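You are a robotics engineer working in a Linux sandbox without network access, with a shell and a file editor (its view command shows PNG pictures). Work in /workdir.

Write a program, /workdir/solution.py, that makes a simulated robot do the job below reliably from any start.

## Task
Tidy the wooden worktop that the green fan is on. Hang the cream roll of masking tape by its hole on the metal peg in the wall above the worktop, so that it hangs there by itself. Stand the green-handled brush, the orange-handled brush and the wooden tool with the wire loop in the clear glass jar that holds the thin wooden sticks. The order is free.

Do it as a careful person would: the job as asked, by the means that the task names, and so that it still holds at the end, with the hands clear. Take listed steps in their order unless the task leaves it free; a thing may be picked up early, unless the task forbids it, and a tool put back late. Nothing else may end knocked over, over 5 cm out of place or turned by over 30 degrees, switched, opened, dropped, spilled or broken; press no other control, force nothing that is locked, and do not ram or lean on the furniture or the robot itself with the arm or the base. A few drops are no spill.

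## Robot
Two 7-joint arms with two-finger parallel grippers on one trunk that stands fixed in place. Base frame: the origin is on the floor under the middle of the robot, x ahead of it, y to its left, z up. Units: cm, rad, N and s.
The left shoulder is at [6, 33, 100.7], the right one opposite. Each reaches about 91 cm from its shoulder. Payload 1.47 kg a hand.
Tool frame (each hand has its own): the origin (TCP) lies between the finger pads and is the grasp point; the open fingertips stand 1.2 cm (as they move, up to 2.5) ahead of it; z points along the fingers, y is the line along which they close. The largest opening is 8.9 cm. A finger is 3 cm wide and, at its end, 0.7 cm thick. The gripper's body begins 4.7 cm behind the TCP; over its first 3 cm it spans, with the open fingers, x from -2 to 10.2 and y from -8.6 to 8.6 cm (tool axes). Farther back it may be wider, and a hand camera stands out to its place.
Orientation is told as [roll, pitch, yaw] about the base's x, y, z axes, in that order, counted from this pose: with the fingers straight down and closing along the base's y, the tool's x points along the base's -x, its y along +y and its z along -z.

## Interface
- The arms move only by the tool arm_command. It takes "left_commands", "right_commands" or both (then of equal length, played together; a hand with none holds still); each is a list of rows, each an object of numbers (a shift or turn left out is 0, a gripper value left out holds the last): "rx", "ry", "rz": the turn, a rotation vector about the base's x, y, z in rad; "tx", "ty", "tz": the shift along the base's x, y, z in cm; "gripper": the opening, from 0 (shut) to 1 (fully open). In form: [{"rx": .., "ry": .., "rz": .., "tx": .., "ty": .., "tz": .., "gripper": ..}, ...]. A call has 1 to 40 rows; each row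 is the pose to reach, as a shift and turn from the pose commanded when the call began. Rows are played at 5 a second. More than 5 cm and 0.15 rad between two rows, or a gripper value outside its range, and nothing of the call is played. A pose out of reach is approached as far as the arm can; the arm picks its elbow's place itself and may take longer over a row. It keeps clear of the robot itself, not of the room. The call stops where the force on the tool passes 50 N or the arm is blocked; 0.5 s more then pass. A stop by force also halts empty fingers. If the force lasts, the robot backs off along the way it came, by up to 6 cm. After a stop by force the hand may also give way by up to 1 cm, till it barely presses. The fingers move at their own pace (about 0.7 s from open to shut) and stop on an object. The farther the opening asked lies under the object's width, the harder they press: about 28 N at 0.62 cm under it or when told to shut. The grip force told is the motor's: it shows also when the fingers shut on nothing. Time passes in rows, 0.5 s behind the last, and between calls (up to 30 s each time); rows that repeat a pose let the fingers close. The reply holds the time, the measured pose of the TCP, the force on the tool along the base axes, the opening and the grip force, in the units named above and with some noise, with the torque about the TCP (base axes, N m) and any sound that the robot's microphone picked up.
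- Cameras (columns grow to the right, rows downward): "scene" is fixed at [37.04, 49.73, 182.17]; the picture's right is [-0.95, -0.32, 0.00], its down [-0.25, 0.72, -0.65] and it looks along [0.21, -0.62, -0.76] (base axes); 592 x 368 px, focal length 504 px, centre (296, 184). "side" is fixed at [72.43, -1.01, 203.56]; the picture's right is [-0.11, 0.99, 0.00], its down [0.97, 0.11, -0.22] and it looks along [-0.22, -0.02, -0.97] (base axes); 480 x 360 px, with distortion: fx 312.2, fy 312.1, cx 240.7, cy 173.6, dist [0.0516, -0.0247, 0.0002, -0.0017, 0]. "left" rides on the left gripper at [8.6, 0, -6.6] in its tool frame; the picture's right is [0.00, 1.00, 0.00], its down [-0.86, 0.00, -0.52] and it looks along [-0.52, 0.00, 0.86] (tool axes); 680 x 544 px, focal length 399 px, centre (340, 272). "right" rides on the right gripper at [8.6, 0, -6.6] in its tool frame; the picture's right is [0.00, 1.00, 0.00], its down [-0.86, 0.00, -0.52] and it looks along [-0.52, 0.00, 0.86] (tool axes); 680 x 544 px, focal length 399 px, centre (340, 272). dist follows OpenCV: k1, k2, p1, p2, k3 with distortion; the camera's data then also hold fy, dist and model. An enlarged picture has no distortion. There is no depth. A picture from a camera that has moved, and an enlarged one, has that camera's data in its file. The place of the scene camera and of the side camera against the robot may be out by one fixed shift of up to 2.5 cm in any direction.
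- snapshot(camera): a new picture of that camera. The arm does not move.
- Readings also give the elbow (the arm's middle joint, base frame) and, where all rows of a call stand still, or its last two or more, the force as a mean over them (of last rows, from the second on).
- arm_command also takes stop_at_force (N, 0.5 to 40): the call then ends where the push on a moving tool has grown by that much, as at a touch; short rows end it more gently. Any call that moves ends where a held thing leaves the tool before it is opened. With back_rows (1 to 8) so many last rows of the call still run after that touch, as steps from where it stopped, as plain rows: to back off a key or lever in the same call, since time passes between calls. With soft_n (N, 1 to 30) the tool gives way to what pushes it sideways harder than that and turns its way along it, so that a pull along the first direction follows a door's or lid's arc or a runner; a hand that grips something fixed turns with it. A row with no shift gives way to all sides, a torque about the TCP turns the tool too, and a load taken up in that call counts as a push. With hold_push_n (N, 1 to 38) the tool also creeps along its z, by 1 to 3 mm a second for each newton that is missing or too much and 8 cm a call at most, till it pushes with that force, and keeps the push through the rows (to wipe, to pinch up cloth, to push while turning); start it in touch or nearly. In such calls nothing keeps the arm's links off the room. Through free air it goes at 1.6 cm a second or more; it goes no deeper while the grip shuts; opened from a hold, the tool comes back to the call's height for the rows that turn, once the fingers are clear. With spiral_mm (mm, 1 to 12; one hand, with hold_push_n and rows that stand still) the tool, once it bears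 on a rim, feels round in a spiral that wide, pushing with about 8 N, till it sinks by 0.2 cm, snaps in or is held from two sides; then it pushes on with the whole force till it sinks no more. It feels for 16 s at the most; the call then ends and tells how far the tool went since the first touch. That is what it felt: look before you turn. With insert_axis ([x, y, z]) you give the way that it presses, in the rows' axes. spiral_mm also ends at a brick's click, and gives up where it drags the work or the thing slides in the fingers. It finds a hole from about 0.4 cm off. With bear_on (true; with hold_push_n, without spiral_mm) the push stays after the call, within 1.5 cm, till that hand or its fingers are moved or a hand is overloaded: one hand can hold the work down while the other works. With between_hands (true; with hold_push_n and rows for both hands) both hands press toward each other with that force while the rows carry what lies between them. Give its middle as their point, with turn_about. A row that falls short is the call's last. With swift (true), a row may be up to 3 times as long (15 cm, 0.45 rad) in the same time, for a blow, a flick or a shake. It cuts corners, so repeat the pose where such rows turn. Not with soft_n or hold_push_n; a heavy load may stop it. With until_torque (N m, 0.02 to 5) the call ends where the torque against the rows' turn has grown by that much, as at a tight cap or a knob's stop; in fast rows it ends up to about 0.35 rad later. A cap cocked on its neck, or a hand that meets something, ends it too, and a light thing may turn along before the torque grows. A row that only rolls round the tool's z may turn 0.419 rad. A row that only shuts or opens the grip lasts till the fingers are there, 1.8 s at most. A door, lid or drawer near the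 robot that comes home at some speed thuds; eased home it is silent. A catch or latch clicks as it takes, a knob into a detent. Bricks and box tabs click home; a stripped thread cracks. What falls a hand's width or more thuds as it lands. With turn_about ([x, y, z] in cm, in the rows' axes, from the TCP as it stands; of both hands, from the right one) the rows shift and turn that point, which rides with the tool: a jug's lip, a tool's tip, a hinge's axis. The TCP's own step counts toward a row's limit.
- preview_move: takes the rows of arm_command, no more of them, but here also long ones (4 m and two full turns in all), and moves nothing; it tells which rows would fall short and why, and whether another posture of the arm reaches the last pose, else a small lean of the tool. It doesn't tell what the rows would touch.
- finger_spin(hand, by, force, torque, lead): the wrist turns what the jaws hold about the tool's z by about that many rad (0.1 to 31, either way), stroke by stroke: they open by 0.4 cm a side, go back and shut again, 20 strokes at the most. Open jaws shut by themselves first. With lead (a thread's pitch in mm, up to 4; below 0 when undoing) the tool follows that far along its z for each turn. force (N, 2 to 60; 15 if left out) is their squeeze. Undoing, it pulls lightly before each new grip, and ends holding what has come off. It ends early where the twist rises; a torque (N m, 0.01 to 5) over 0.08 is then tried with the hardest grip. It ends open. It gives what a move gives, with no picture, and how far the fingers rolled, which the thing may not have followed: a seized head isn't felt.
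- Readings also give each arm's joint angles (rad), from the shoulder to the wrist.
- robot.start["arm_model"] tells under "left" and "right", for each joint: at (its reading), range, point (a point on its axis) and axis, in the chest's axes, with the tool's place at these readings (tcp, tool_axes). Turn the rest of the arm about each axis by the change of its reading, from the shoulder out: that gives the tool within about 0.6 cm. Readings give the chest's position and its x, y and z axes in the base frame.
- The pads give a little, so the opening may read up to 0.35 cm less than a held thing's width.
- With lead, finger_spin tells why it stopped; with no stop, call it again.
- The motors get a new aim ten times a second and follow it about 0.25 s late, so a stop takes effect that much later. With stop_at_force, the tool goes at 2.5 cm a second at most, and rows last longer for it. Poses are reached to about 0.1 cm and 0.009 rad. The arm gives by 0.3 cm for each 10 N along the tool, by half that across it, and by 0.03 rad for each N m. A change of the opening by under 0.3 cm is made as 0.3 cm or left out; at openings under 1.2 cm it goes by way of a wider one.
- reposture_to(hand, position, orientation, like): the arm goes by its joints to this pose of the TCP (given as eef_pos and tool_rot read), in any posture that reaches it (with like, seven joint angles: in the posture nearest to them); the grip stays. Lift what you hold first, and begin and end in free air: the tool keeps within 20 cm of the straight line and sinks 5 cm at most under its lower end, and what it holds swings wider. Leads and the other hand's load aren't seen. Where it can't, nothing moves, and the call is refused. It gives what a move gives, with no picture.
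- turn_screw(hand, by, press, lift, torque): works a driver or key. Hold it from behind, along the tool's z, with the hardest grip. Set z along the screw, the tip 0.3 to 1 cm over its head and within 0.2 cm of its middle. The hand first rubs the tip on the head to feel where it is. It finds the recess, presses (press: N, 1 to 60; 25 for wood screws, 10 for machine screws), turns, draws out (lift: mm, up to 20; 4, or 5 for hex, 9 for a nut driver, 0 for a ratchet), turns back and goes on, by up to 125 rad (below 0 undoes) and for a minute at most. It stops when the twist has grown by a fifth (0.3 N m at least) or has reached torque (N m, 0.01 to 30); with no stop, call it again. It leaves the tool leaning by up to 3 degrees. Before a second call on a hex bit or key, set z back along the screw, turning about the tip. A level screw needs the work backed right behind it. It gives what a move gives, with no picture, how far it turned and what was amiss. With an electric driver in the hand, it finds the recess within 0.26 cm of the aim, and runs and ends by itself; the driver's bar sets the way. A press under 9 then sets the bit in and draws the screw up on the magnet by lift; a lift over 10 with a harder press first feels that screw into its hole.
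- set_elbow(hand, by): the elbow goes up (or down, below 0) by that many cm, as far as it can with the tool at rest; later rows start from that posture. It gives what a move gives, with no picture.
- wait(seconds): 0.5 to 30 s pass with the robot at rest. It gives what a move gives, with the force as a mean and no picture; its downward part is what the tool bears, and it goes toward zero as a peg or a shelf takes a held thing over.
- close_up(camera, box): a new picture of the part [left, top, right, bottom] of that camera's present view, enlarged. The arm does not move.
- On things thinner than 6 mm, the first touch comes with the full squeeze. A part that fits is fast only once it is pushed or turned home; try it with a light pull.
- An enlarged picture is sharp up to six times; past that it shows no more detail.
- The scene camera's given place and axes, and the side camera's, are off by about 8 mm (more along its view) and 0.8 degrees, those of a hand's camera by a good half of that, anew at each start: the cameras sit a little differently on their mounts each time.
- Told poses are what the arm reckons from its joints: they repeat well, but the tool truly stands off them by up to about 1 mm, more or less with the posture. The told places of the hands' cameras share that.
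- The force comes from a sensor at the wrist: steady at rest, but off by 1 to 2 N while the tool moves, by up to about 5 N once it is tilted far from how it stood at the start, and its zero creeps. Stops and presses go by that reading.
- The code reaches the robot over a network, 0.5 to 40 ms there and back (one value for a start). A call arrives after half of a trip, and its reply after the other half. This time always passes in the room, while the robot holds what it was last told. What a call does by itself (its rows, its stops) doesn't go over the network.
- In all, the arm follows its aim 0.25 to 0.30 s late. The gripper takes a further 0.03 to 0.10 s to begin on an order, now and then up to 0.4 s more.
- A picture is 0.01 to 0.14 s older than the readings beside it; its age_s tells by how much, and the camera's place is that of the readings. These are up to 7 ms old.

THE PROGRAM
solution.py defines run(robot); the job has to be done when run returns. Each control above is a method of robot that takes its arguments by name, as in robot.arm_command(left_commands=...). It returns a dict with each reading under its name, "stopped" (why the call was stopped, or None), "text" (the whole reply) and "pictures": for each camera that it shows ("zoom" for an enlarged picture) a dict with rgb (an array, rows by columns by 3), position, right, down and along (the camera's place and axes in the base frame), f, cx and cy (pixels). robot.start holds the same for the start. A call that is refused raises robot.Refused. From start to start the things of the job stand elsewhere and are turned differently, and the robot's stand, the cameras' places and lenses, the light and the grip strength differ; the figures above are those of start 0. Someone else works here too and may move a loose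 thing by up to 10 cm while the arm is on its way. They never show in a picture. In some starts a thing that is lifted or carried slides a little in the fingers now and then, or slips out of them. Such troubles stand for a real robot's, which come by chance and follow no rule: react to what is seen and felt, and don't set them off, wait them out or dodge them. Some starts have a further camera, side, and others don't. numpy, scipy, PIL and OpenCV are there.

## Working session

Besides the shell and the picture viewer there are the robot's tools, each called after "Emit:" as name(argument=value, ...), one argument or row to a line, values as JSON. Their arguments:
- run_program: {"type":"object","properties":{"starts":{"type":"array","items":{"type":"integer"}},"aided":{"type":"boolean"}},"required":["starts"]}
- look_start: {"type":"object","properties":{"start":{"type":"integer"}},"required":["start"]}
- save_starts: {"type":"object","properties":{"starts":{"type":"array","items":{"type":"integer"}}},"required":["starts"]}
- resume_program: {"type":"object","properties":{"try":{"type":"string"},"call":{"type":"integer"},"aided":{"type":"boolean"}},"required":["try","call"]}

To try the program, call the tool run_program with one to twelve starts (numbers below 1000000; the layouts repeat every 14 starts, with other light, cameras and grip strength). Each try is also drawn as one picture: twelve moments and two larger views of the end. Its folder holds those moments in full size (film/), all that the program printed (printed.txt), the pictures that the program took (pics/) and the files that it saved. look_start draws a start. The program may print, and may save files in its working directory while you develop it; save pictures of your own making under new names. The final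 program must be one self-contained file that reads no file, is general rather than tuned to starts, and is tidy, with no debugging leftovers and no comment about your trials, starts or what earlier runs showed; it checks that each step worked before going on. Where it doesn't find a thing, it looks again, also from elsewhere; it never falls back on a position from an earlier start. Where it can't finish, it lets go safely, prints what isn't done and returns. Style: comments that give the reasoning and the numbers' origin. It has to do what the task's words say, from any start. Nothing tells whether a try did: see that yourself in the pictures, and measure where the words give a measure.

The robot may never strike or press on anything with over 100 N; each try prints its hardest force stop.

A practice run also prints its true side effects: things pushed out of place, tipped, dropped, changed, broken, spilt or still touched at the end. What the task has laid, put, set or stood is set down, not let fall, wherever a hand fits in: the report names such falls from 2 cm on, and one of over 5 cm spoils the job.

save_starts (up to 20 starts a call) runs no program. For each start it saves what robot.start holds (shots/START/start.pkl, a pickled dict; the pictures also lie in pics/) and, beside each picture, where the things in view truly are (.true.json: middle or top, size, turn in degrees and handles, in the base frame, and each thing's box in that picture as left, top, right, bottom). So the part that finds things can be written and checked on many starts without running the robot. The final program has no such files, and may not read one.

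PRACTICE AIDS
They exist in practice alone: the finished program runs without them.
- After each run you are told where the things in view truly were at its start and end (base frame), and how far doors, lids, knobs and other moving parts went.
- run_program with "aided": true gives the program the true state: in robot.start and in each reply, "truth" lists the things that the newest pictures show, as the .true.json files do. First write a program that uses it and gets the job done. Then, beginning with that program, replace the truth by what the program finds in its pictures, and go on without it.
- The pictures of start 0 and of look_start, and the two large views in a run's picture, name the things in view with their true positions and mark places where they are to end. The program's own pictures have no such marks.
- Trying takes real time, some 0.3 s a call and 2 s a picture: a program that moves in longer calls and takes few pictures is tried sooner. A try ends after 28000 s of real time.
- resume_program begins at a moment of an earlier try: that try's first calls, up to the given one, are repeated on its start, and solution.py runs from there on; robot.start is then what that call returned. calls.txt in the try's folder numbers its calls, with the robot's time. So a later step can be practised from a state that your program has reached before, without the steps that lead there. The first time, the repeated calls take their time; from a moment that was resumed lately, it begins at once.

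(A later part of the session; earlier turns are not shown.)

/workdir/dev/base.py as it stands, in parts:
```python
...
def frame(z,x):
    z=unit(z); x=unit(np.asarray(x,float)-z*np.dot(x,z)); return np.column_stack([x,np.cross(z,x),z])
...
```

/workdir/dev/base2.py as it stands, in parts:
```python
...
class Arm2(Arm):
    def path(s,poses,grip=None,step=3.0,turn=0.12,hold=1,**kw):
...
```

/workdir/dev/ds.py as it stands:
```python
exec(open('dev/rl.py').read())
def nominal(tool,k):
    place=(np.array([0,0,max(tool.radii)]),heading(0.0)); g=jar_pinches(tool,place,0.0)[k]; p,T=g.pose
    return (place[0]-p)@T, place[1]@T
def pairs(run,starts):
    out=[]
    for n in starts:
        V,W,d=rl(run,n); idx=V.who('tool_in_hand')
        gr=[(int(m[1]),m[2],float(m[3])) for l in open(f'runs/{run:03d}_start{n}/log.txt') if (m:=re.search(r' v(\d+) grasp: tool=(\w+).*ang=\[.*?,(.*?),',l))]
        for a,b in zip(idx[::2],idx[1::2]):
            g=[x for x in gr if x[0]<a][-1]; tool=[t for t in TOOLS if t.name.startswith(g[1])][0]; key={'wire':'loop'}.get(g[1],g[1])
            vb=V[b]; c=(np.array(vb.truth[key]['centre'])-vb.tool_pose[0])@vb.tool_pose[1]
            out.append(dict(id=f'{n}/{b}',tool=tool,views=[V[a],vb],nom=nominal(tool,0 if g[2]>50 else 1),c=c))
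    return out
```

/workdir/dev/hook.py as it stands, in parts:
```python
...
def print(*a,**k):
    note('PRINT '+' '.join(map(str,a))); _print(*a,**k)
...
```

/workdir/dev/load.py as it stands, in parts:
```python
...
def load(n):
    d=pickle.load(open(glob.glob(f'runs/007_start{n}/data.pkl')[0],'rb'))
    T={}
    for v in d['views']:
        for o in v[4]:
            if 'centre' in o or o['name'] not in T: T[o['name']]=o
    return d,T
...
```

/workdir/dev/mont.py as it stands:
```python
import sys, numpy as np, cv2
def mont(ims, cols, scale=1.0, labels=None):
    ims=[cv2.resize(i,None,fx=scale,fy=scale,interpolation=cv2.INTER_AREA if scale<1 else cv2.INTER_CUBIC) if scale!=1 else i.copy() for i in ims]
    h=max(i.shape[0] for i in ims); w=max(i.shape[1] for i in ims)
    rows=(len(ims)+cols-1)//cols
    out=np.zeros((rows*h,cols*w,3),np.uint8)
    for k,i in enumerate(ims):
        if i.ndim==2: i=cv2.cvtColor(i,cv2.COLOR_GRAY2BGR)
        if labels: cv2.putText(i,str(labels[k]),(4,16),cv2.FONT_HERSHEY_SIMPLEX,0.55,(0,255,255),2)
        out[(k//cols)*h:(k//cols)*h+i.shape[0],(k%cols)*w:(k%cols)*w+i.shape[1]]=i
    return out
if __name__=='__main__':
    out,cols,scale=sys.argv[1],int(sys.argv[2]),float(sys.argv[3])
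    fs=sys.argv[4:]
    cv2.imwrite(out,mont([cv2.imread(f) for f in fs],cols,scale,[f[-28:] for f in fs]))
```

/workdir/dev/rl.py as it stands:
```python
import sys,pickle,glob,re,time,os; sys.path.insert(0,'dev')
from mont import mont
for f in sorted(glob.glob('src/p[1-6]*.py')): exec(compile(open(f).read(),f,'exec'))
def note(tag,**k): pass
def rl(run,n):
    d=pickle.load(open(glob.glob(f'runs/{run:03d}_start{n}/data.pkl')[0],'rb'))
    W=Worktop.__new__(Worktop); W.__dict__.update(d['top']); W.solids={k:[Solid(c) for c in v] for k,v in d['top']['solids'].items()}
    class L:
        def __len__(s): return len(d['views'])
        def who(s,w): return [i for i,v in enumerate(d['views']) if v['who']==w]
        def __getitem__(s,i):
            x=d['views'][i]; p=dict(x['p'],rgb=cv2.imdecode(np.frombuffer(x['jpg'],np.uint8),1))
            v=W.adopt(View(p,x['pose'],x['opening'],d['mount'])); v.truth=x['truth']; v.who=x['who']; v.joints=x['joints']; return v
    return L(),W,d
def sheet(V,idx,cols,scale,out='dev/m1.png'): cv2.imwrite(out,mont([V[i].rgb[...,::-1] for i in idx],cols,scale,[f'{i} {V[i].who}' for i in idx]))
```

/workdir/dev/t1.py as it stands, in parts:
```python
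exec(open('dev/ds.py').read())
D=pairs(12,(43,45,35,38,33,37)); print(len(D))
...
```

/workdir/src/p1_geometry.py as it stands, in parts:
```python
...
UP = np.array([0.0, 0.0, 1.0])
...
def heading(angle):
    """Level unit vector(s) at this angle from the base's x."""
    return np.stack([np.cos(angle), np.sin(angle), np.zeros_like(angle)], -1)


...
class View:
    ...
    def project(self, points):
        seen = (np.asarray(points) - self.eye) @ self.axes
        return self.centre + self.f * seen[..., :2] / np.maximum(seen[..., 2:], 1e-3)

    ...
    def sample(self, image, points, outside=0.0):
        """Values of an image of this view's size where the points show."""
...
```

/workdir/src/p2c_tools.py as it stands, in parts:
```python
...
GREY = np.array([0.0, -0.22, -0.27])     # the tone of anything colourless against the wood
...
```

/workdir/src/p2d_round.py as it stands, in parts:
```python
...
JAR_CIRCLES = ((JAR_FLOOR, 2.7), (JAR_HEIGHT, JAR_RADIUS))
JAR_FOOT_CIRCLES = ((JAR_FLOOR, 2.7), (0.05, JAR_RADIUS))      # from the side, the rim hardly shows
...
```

```bash
cd /workdir && cat > dev/t_held.py <<'EOF'
exec(open('dev/ds.py').read())
import pickle,os
if os.path.exists('dev/pairs12.pkl'): P=pickle.load(open('dev/pairs12.pkl','rb'))
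else:
    P=pairs(12,(43,45,35,38,33,37))
    for p in P: p['views']=p['views'][:]
    pickle.dump(P,open('dev/pairs12.pkl','wb'))
def held1(tool, view, gripped, expect=0.0, dbg=False):
    step=0.05
    along, (position, frame) = np.arange(-6, tool.head, step), view.tool_pose
    axis = gripped[0] + along[:, None] * gripped[1]
    def seen(aside):
        return view.sample(view.tone, position + (axis + np.multiply.outer(aside, (0, 1, 0))) @ frame.T)
    hue = seen(np.outer((-0.12, 0, 0.12), np.ones_like(along))).mean(0)[:,1:]
    coloured = np.linalg.norm(hue - GREY[1:], axis=-1) - np.linalg.norm(hue - tool.tone[1:], axis=-1)
    steps = np.correlate(coloured, np.repeat((1, -1), round(0.8 / step)), "same") * step
    end = np.argmax(np.where(np.abs(along - tool.handle + 1) < 2, steps, -np.inf))
    def differ(a,b): return np.tanh(np.linalg.norm((a-b)*(0.5,1,1),axis=-1)/0.2)
    runs=[]
    for skew in np.arange(-0.04, 0.041, 0.005):
        middle = skew * (tool.pinch - along)
        radius=tool.radius(along)
        inside = seen(middle + np.outer((-0.5, 0, 0.5), radius)).mean(0)
        flanks = seen(middle + np.outer((-1, 1), tool.radius(np.maximum(along, 3)) + 0.2))
        bar=differ(flanks,inside).min(0)
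        # colour of the 1 cm inward of each place
        n=round(1.0/step)
        inward=ndimage.uniform_filter1d(inside,n,axis=0,origin=-(n//2)+1) 
        inward=np.roll(inward,-2,0)
        m=round(0.3/step)
        beyond=np.roll(ndimage.uniform_filter1d(inside,m,axis=0),m//2+2,0)
        cap=differ(inward,beyond)
        gains=np.cumsum((bar-0.35)[end::-1])*step
        total=gains+W_CAP*cap[end::-1]-W_PRI*np.minimum(np.abs(along[end::-1]-expect),1.0)
        runs.append((total.max(),end-total.argmax(),skew,gains[total.argmax()],cap[end-total.argmax()]))
    t,start,skew,g,cap=max(runs)
    return along[start],along[end]-tool.handle,skew,g/tool.handle,cap,steps[end]
for W_CAP,W_PRI in ((0,0),(1,0),(2,0),(3,0),(2,0.5)):
    res=[[held1(p['tool'],v,p['nom']) for v in p['views']] for p in P]
    print(W_CAP,W_PRI,' '.join('%.1f/%.1f'%(r[0][0],r[1][0]) for r in res))
EOF
python dev/t_held.py
```

```text
0 0 -0.3/-0.2 -3.2/-6.0 -5.7/-5.7 0.0/-0.6 -2.1/-2.6 -5.5/-5.5 -0.1/-0.0 -0.5/-0.9 -2.3/-6.0 -0.2/-0.1 -5.5/-6.0 -6.0/-5.5 0.0/-0.0 -5.6/-6.0 -6.0/-6.0 -0.2/-0.3 -6.0/-6.0 -6.0/-6.0 -0.7/-0.4 -3.7/-6.0 -6.0/-5.4 -0.2/-3.2 -2.3/-3.6 -3.0/-4.4 -0.3/-0.2 -1.4/-4.6 -4.2/-4.5 -0.5/-0.2 -2.2/-3.6 -6.0/-4.7 -0.1/-0.1 -0.6/-0.3 -2.9/-0.9 -0.1/-0.2 -6.0/-1.9 -6.0/-1.0 -0.6/-0.2 -4.2/-2.3 -5.0/-5.2 -0.1/-0.1 -2.4/-1.9 -4.7/-5.5 0.0/-0.1 -3.3/-1.5 -6.0/-6.0 -0.5/-0.5 -1.5/-1.6 -4.4/-0.6 -0.5/-0.4 -3.5/-3.7 -5.5/-6.0 -0.2/-0.6 -4.8/-4.3 -4.8/-4.5 -0.9/-0.2 -3.6/-3.3 -3.6/-3.6
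1 0 -0.2/-0.2 -6.0/-6.0 -5.9/-5.8 0.0/0.0 -2.1/-6.0 -5.8/-6.0 -0.1/-0.0 -0.8/-0.1 0.1/-6.0 -0.1/-0.1 -5.8/-6.0 -6.0/-5.8 0.0/0.0 -5.8/-6.0 -6.0/-6.0 -0.2/-0.2 -6.0/-6.0 -6.0/-6.0 -0.4/-0.4 -5.8/-6.0 -6.0/-5.8 -0.2/-0.2 -0.1/-5.8 -2.7/-5.9 -0.2/-0.2 -0.4/-6.0 -4.2/-4.5 -0.2/-0.2 -6.0/-6.0 -6.0/-6.0 -0.1/-0.1 -0.1/-0.3 -3.0/-0.0 -0.1/-0.2 -6.0/-0.8 -6.0/-0.9 -0.2/-0.2 -5.9/-6.0 -6.0/-5.8 -0.1/-0.1 -0.1/-0.1 -6.0/-6.0 0.0/-0.0 -3.3/0.0 -6.0/-6.0 -0.5/-0.5 -0.6/-0.7 -4.8/-0.4 -0.5/-0.4 -4.7/-4.3 -5.5/-6.0 -0.2/-0.3 -6.0/-5.8 -6.0/-6.0 -0.2/-0.2 -3.6/-3.5 -2.4/-3.6
2 0 -0.2/-0.2 -6.0/-6.0 -5.9/-5.8 0.0/0.0 0.2/0.1 -5.8/-0.4 -0.1/-0.0 -0.1/-0.1 0.1/-5.5 -0.2/-0.1 -5.8/-6.0 -6.0/-5.8 0.1/0.0 -5.8/-6.0 -6.0/-6.0 -0.5/-0.2 -6.0/-6.0 -6.0/-6.0 -0.4/-0.4 -5.8/-6.0 -6.0/-5.8 -0.2/-0.2 -0.1/-0.1 -2.7/-6.0 -0.2/-0.2 -0.1/-0.3 -4.2/-4.5 -0.2/-5.8 -6.0/-6.0 -6.0/-6.0 -0.1/-0.1 -0.1/-0.2 -3.0/-0.0 -0.1/-0.1 -6.0/-0.7 -6.0/-0.1 -0.2/-5.8 -5.9/-6.0 -6.0/-5.8 -0.1/-0.1 0.1/0.1 -2.7/-6.0 0.0/0.0 -6.0/0.1 -5.8/-6.0 -0.5/-0.5 -0.6/-0.6 -3.3/-0.4 -0.5/-0.4 -0.6/-6.0 -5.5/-6.0 -0.2/-0.2 -6.0/-5.8 -6.0/-6.0 -0.2/-0.2 -3.6/-3.2 -2.3/-3.6
3 0 -0.2/-6.0 -6.0/-6.0 -5.9/-5.8 0.0/0.0 0.2/0.1 -2.1/-0.4 -0.1/0.0 -0.1/-0.1 0.1/-5.5 -5.8/-0.1 -6.0/-6.0 -6.0/-5.8 0.1/0.0 -5.8/-6.0 -6.0/-6.0 -0.5/-0.2 -6.0/-6.0 -6.0/-6.0 -0.4/-0.4 -5.8/-6.0 -6.0/-5.8 -0.2/-0.2 -0.1/-0.1 -2.7/-6.0 -0.2/-0.2 -0.1/-0.2 -4.2/-4.5 -0.2/-5.8 -6.0/-6.0 -6.0/-6.0 -0.1/-0.1 -0.0/-0.1 -3.0/-0.0 -0.1/-0.1 -6.0/-0.7 -6.0/-0.0 -0.2/-5.8 -5.9/-6.0 -6.0/-5.8 -0.1/-0.1 0.1/0.1 -2.7/-6.0 0.0/0.0 -6.0/0.2 -5.8/-6.0 -0.5/-0.5 -0.6/-0.5 -3.3/-0.4 -0.5/-0.4 -0.6/-6.0 -5.5/-3.5 -0.2/-0.2 -6.0/-5.8 -6.0/-6.0 -0.2/-0.1 -3.6/-0.0 -2.3/-3.6
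2 0.5 -0.2/-0.2 -6.0/-6.0 -5.9/-5.8 -0.0/-0.0 -0.0/-0.0 -0.0/-0.0 -0.0/-0.0 -0.0/-0.0 -0.0/-5.5 -0.1/-0.1 -5.8/-6.0 -6.0/-5.8 -0.0/-0.0 -5.8/-6.0 -6.0/-6.0 -0.2/-0.2 -6.0/-6.0 -6.0/-6.0 -0.4/-0.4 -5.8/-6.0 -6.0/-5.8 -0.2/-0.1 -0.0/-0.0 -0.0/-6.0 -0.1/-0.1 -0.0/-0.0 -4.2/-4.5 -0.1/-0.2 -0.1/-6.0 -6.0/-6.0 -0.1/-0.0 -0.0/-0.0 -0.0/-0.0 -0.1/-0.1 -6.0/-0.5 -6.0/-0.0 -0.2/-0.2 -5.9/-6.0 -6.0/-5.8 -0.0/-0.0 -0.0/-0.0 -2.7/-6.0 -0.0/-0.0 -6.0/-0.0 -5.8/-6.0 -0.5/-0.5 -0.4/-0.4 -3.3/-0.4 -0.5/-0.4 -0.3/-6.0 -5.5/-6.0 -0.2/-0.1 -0.1/-0.0 -6.0/-6.0 -0.1/-0.1 -3.6/-0.0 -2.3/-3.6
```

```bash
cd /workdir && grep -h "inserted" runs/012_start*/log.txt | sed 's/ j=.*//' && cat > dev/t_bot.py <<'EOF'
exec(open('dev/rl.py').read())
ims=[];lab=[]
for n in (45,35,38,43):
    V,W,d=rl(12,n)
    for i in V.who('stand_tool'):
        v=V[i]; im=v.rgb.copy()
        for h,r in JAR_CIRCLES+JAR_FOOT_CIRCLES[1:]:
            for p in v.project(d['jar']+h*UP+r*heading(np.linspace(0,6.28,24))): cv2.circle(im,tuple(p.round().astype(int).tolist()),2,(255,0,0),-1)
        ims.append(im[...,::-1]); lab.append(f'{n}/{i}')
cv2.imwrite('dev/m1.png',mont(ims[:9],3,0.7,lab[:9]))
EOF
python dev/t_bot.py
```

```text
  318 c160 v36 inserted: side=80.00 touched=True foot=[0.3,1.83,0.32] depth=12.40 js=0.47 jd=[0.2,0.3,0.0]
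  408 c209 v49 inserted: side=50.00 touched=True foot=[1.1,1.39,0.29] depth=12.40 js=0.35 jd=[0.2,0.3,0.0]
  241 c126 v29 inserted: side=70.00 touched=False foot=[0.61,1.58,4.81] depth=7.73 js=0.15 jd=[0.0,0.25,0.0]
  385 c199 v45 inserted: side=80.00 touched=True foot=[0.22,1.7,0.36] depth=12.40 js=0.46 jd=[0.0,0.15,0.0]
  531 c272 v61 inserted: side=70.00 touched=True foot=[0.62,1.63,0.33] depth=12.40 js=0.43 jd=[0.05,0.35,0.0]
  319 c162 v38 inserted: side=50.00 touched=True foot=[1.18,1.29,0.37] depth=12.40 js=0.41 jd=[0.05,0.0,0.0]
  396 c209 v51 inserted: side=60.00 touched=True foot=[0.91,1.55,0.39] depth=12.40 js=0.42 jd=[0.05,-0.15,0.0]
  211 c120 v29 inserted: side=70.00 touched=False foot=[0.62,1.7,3.57] depth=8.90 js=0.44 jd=[-0.05,-0.25,0.0]
  282 c166 v42 inserted: side=70.00 touched=True foot=[0.56,1.7,0.47] depth=12.40 js=0.43 jd=[-0.05,-0.25,0.0]
  359 c215 v55 inserted: side=70.00 touched=True foot=[0.61,1.62,0.45] depth=12.40 js=0.38 jd=[-0.05,-0.25,0.0]
  398 c208 v48 inserted: side=70.00 touched=False foot=[0.71,1.67,0.52] depth=12.02 js=0.50 jd=[-0.2,-0.35,0.0]
  533 c279 v64 inserted: side=-160.00 touched=True foot=[-1.68,-0.71,0.86] depth=12.36 js=0.42 jd=[0.1,0.0,0.0]
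  805 c448 v109 inserted: side=40.00 touched=False foot=[1.38,1.24,4.67] depth=7.79 js=0.15 jd=[0.05,0.3,0.0]
  226 c120 v29 inserted: side=60.00 touched=False foot=[0.9,1.52,4.61] depth=7.88 js=0.21 jd=[-0.05,-0.25,0.0]
  361 c191 v45 inserted: side=60.00 touched=True foot=[0.9,1.58,9.13] depth=12.40 js=0.08 jd=[-1.05,-0.75,0.0]
  496 c268 v62 inserted: side=90.00 touched=True foot=[-0.02,1.83,0.36] depth=12.40 js=0.43 jd=[0.1,0.05,0.0]
```

View /workdir/dev/m1.png

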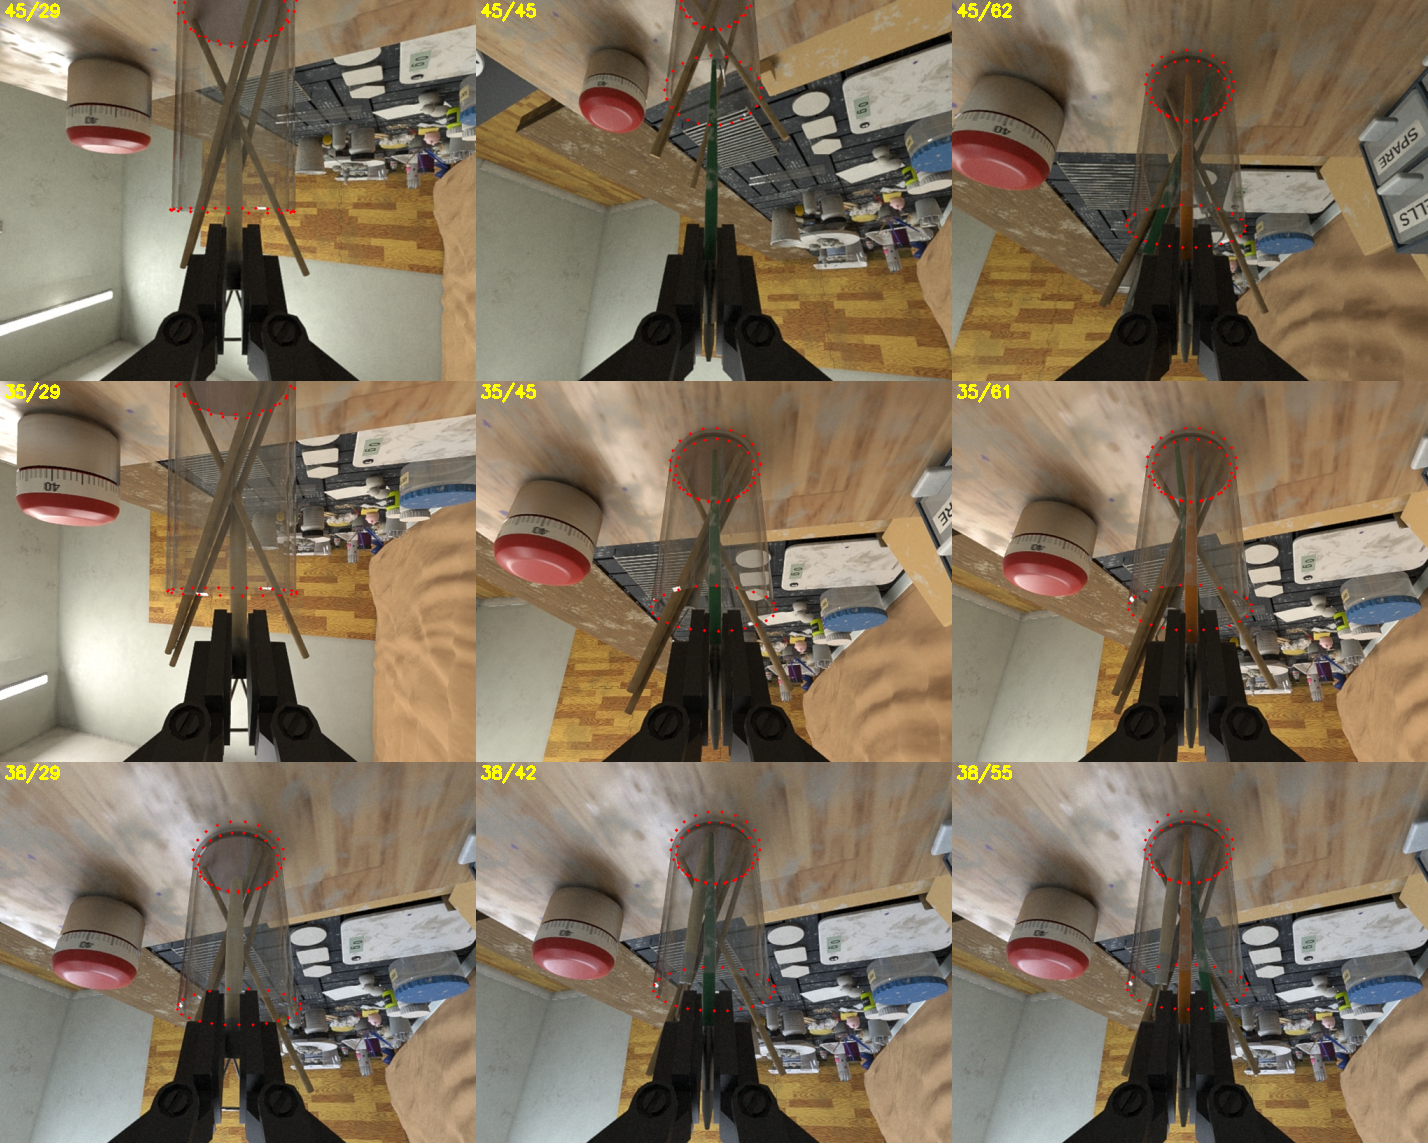

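```bash
cd /workdir && cat > dev/t_held.py <<'EOF'
exec(open('dev/ds.py').read())
import pickle,os
P=pickle.load(open('dev/pairs12.pkl','rb'))
def held1(tool, view, gripped, expect=0.0, dbg=False):
    step=0.05
    along, (position, frame) = np.arange(-6, tool.head, step), view.tool_pose
    axis = gripped[0] + along[:, None] * gripped[1]
    def seen(aside):
        return view.sample(view.tone, position + (axis + np.multiply.outer(aside, (0, 1, 0))) @ frame.T)
    hue = seen(np.outer((-0.12, 0, 0.12), np.ones_like(along))).mean(0)[:,1:]
    coloured = np.linalg.norm(hue - GREY[1:], axis=-1) - np.linalg.norm(hue - tool.tone[1:], axis=-1)
    steps = np.correlate(coloured, np.repeat((1, -1), round(0.8 / step)), "same") * step
    end = np.argmax(np.where(np.abs(along - tool.handle + 1) < 2, steps, -np.inf))
    runs=[]
    for skew in np.arange(-0.04, 0.041, 0.005):
        middle = skew * (tool.pinch - along)
        radius=tool.radius(along)
        inside = seen(middle + np.outer((-0.5, 0, 0.5), radius)).mean(0)
        flanks = seen(middle + np.outer((-1, 1), tool.radius(np.maximum(along, 3)) + 0.2))
        own=np.median(inside[(along>1)&(along<4)],0)
        def un(t): return np.linalg.norm((t-own)*(WB,1,1),axis=-1)/SC
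        bar=np.tanh(np.maximum(un(flanks).min(0)-un(inside),0))
        bar=np.where(along>4.5,np.maximum(bar,0.35),bar)
        gains=np.cumsum((bar-0.35)[end::-1])*step
        runs.append((gains.max(),end-gains.argmax(),skew))
    g,start,skew=max(runs)
    return along[start],along[end]-tool.handle,skew,g/tool.handle,steps[end]
for WB,SC in ((0.4,0.15),(0.4,0.1),(0.7,0.15),(0.2,0.1)):
    res=[[held1(p['tool'],v,p['nom']) for v in p['views']] for p in P]
    print(WB,SC)
    for k in range(3): print('  ',' '.join('%s%.1f/%.1f'%(p['tool'].name[0],r[0][0],r[1][0]) for r,p in list(zip(res,P))[k::3]))
print('truth offset',' '.join('%.1f'%np.linalg.norm(p['c']-(p['nom'][0]+p['nom'][1]*p['tool'].length/2)) for p in P[::3]))
EOF
python dev/t_held.py
```

```text
0.4 0.15
   w-0.3/-0.2 g0.0/0.0 o-0.1/-0.0 w-0.2/-0.1 w0.0/0.0 w-0.2/-0.3 w-0.5/-0.4 g-0.2/-0.2 o-0.3/-0.2 w-0.2/-0.6 g-0.1/-0.1 o-0.1/-0.2 w-0.3/-0.3 g-0.1/-0.1 o-0.0/-0.0 g-0.5/-0.5 o-0.6/-0.4 g-0.2/-0.2 o-0.2/-0.2
   w-0.1/-0.1 g0.2/-0.8 o0.0/-0.2 w-0.3/-0.0 w-1.7/0.2 w-0.4/-0.1 w-1.4/-0.5 g-0.1/-0.1 o-0.1/-0.1 w-0.1/-0.1 g0.0/0.0 o-0.1/-0.8 w-0.0/-1.4 g0.1/0.1 o0.2/0.2 g-0.4/-0.4 o-0.3/-1.5 g-0.5/-0.9 o-0.7/-1.2
   w-3.6/-3.8 g0.1/0.1 o0.1/0.0 w-3.1/-0.1 w-4.9/0.0 w-2.0/-0.2 w-1.3/-2.9 g-0.0/-0.0 o-0.2/-0.0 w-1.2/-1.9 g0.0/-0.0 o-0.2/-0.8 w-1.3/-1.7 g0.1/0.1 o0.2/-2.3 g-0.4/-0.4 o-0.2/-0.3 g0.0/-0.1 o-0.1/-0.0
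0.4 0.1
   w-0.3/-0.2 g-0.0/0.0 o-0.1/-0.1 w-0.2/-0.1 w-0.0/-0.0 w-0.3/-0.3 w-0.5/-0.5 g-0.3/-0.2 o-0.2/-0.2 w-0.2/-0.6 g-0.2/-0.1 o-0.1/-0.1 w-0.3/-0.3 g-0.1/-0.1 o-0.0/-0.0 g-0.5/-0.5 o-0.6/-0.4 g-0.3/-0.2 o-0.2/-0.8
   w-0.2/-0.1 g0.2/-0.8 o0.0/-0.5 w-0.4/-0.1 w-1.8/0.2 w-0.5/-0.1 w-1.7/-0.9 g-0.2/-0.1 o-0.1/-0.1 w-0.1/-0.2 g-0.3/0.0 o-0.1/-1.0 w-0.1/-2.3 g0.1/0.1 o-2.7/0.2 g-0.4/-0.4 o-2.0/-1.7 g-0.6/-1.3 o-1.6/-1.2
   w-3.6/-3.8 g-0.2/-0.0 o0.0/-0.2 w-4.9/-1.8 w-5.4/-0.0 w-2.0/-0.2 w-1.4/-3.7 g-0.0/-0.1 o-4.1/-0.0 w-3.0/-2.0 g0.0/-0.0 o-2.9/-0.9 w-1.3/-1.7 g0.1/0.1 o0.1/-2.3 g-0.4/-0.4 o-0.9/-0.3 g-0.0/-0.1 o-0.1/-0.0
0.7 0.15
   w-0.3/-0.2 g-0.0/0.0 o-0.1/-0.0 w-0.2/-0.1 w-0.0/-0.0 w-0.3/-0.3 w-0.5/-0.5 g-0.2/-0.2 o-0.3/-0.2 w-0.2/-0.6 g-0.1/-0.1 o-0.1/-0.2 w-0.2/-0.1 g-0.1/-0.1 o-0.0/-0.0 g-0.5/-0.5 o-0.6/-0.4 g-0.2/-0.2 o-0.2/-0.2
   w-0.1/-0.1 g0.2/-0.8 o-0.0/-0.5 w-0.3/-0.1 w-0.3/0.2 w-0.4/-0.2 w-2.1/-1.5 g-0.1/-0.1 o-0.1/-0.1 w-0.2/-0.2 g0.0/0.0 o-0.1/-0.8 w-0.1/-3.2 g0.1/0.1 o-2.7/0.2 g-0.6/-0.6 o-1.7/-1.6 g-0.6/-1.3 o-0.7/-1.2
   w-3.6/-4.0 g-0.6/-0.5 o0.1/0.0 w-3.0/-0.1 w-3.1/0.0 w-2.0/-0.2 w-1.3/-2.7 g-0.0/-0.1 o-4.1/-0.0 w-0.2/-1.9 g0.0/-0.9 o-2.9/-0.9 w-1.2/-1.9 g-1.4/0.1 o0.2/-2.3 g-0.4/-0.4 o-1.3/-0.3 g0.0/-4.5 o-0.1/-0.0
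0.2 0.1
   w-0.3/-0.2 g-0.0/0.0 o-0.1/-0.0 w-0.2/-0.1 w0.0/-0.0 w-0.3/-0.3 w-0.5/-0.4 g-0.3/-0.2 o-0.2/-0.2 w-0.2/-0.6 g-0.2/-0.1 o-0.1/-0.1 w-0.3/-0.3 g-0.1/-0.1 o-0.0/-0.0 g-0.5/-0.5 o-0.6/-0.4 g-0.3/-0.2 o-0.2/-0.8
   w-0.3/-0.1 g0.2/-0.6 o0.0/-0.2 w-0.8/0.0 w-1.1/0.2 w-0.8/-0.1 w-1.6/-0.7 g-0.1/-0.1 o-0.1/-0.1 w-0.1/-0.2 g-0.0/0.0 o-0.1/-0.9 w0.3/-1.5 g0.1/0.1 o-2.7/0.2 g-0.4/-0.4 o-2.0/-1.7 g-3.0/-0.2 o-1.5/-0.9
   w-3.6/-3.8 g0.1/0.1 o0.0/-0.2 w-4.1/-0.1 w-5.6/-0.0 w-2.0/-0.2 w-1.4/-3.6 g-0.0/-0.0 o-0.2/-0.0 w-1.9/-1.5 g0.0/-0.0 o-0.2/-0.8 w-1.4/-1.5 g0.1/0.1 o0.2/-2.3 g-0.5/-0.4 o-0.3/-0.3 g-0.0/-0.1 o-0.1/-0.0
truth offset 0.1 0.1 0.2 0.2 0.3 0.1 0.2 0.1 0.1 0.2 0.1 0.1 0.1 0.2 0.1 0.2 0.1 0.1 0.1
```

```bash
cd /workdir && cp -r src dev/src_bak2 && cat dev/fake.py && sed -n '/v109 inserted/,+8p' runs/012_start43/log.txt | cut -c1-220
```

```text
# kinematic dry run of the planning, with perception stubbed by the true layout
import sys,glob,pickle,json,time,traceback
for f in sorted(glob.glob('src/p*.py')): exec(compile(open(f).read(),f,'exec'))
VERB=set(os.environ.get('V','').split(',')) if (os:=__import__('os')) else 0
def note(tag,**k):
    if tag in VERB: print('    ',tag,{a:(np.round(b,2).tolist() if not isinstance(b,(str,bool,type(None))) else b) for a,b in k.items() if a!='j'})
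def truth(n):
    T={}
    for f in glob.glob(f'shots/{n}/pics/*.true.json'):
        j=json.load(open(f))
        for o in (j if isinstance(j,list) else j.get('things',j.get('truth'))): T.setdefault(o['name'],o)
    return T
class Robot:
    class Refused(Exception): pass
    def __init__(s,n):
        s.start=pickle.load(open(f'shots/{n}/start.pkl','rb')); s.rows=0; s.w=8.88
        s.p=np.array(s.start['right_eef_pos']); s.R=Rotation.from_euler('xyz',s.start['right_tool_rot']).as_matrix()@FINGERS_DOWN
    def reply(s,st=None): return dict(s.start,stopped=st,right_eef_pos=s.p.tolist(),right_tool_rot=Rotation.from_matrix(s.R@FINGERS_DOWN.T).as_euler('xyz').tolist(),right_gripper_width=s.w)
    def arm_command(s,right_commands=(),left_commands=(),stop_at_force=None):
        last=np.zeros(3),np.eye(3)
        for r in right_commands:
            cur=np.array([r.get(k,0) for k in('tx','ty','tz')]),turn([r.get(k,0) for k in('rx','ry','rz')]); s.rows+=1
            if np.linalg.norm(cur[0]-last[0])>5 or np.linalg.norm(turn_between(last[1],cur[1]))>0.15: raise s.Refused('row too long %.1f %.2f'%(np.linalg.norm(cur[0]-last[0]),np.linalg.norm(turn_between(last[1],cur[1]))))
            last=cur
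            if 'gripper' in r: s.w=max(r['gripper']*8.9,0.62)
        s.p=s.p+last[0]; s.R=last[1]@s.R
        return s.reply()
    def preview_move(s,**k): return {}
def dry(n,move=None):
    T=truth(n); robot=Robot(n); roll=np.append(T['masking tape roll']['centre'][:2],87.0); jar=roll-(4,19,0)
    W=Worktop.__new__(Worktop); W.z=87.0; W.low=jar[:2]+(-22.8,-8); W.high=jar[:2]+(34.7,51.8); W.last_score=0
    W.solids={k:[Solid(p+jar+(*at,0)) for p in FIXTURES[k][1]+FIXTURES[k][2]] for k,at in (('fan',(18.2,36)),('drawers',(21.6,4.45)),('timer',(-12.8,-2.1)))}
    lying={}
    for t,k in zip(TOOLS,('wire loop tool','worn green brush','worn orange brush')):
        d=heading(np.radians(T[k]['yaw']+(0 if t is TOOLS[0] else 180))); lying[t]=(np.append(T[k]['centre'][:2],87+max(t.radii))-d*t.length/2,d)
    if move: jar=jar+move.get('jar',0); roll=roll+move.get('roll',0)
    G=globals()
    def survey(self,things):
        self.survey_views(W.middle); self.top=W; self.jar=jar; self.roll=roll if ROLL in things else None; self.lying={t:lying[t] for t in TOOLS if t in things}
    def find_peg(self):
        top=self.top; wall=np.array([top.high[0],top.middle[1],127.0]); peg=np.append(W.low+(22.8+35.1,8+46),127.05)
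        for aside,higher in ((15,0),(-15,0),(10,15),(10,-12)): self.look_at_wall(wall+(0,aside,higher),(-42,17-aside,2-higher))
        for o in ((-30,-3,-7),(-30,-3,11)): self.look_at_wall(peg,o)
        self.peg=peg
    Scene.survey=survey; Scene.find_peg=find_peg; Scene.picture=lambda s,*a,**k:type('V',(),{'project':lambda s,p:p})()
    Hand.straighten=lambda *a:None
    def feel(s,goal,force,stride=0.15):
        who=traceback.extract_stack()[-2].name
        if who=='take_tool' and stride==0.08: s.go(shifted(goal,0.5*UP)); return True
        s.go(goal); return who=='set_down' or (who=='hang_roll' and force==2.5) or who=='stand_tool'
    Hand.feel=feel
    def rih(scene):
        frame=np.diag([1.0,-1,-1]); held=np.array([0,-ROLL_MIDWALL*.9,1.9])-frame[:,2]*ROLL_WIDTH/2,frame; scene.load=roll_points(held); return held
    def rh(scene):
        for o in ((-32,-4,2),(-30,0,10)): scene.look_at_wall(scene.peg-3.9*UP,o)
        return True
    G.update(roll_in_place=lambda s:True,roll_in_hand=rih,roll_hangs=rh,tool_in_place=lambda s,t:0,held_tool=lambda t,v,g:g,find_round=lambda v,c,centre,*a:(centre,1.0),standing_score=lambda *a:1.0,
             entry_sides=lambda s,v:sorted(np.radians(np.arange(-180,180,10)),key=lambda a:abs(wrap(a-np.radians(move.get('side',70) if move else 70)))))
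    t=time.time(); run(robot); print(n,'rows %d (%.0f s) compute %.0f s'%(robot.rows,robot.rows/5,time.time()-t),flush=True)
if __name__=='__main__':
    for n in map(int,sys.argv[1:]): dry(n)
  805 c448 v109 inserted: side=40.00 touched=False foot=[1.38,1.24,4.67] depth=7.79 js=0.15 jd=[0.05,0.3,0.0]
  810 c451 v109 PRINT wire loop tool: the arm fell short of its pose: 
  810 c452 v110    truth moved loop: to=[49.9,-42.1,93.0] by=[0.0,-0.9,-4.6] yaw=27.00 tilt=110
  817 c455 v110 PRINT Not done: the wire loop tool is not in its place.: 
  817 c455 v110 end: real=1166.00
```

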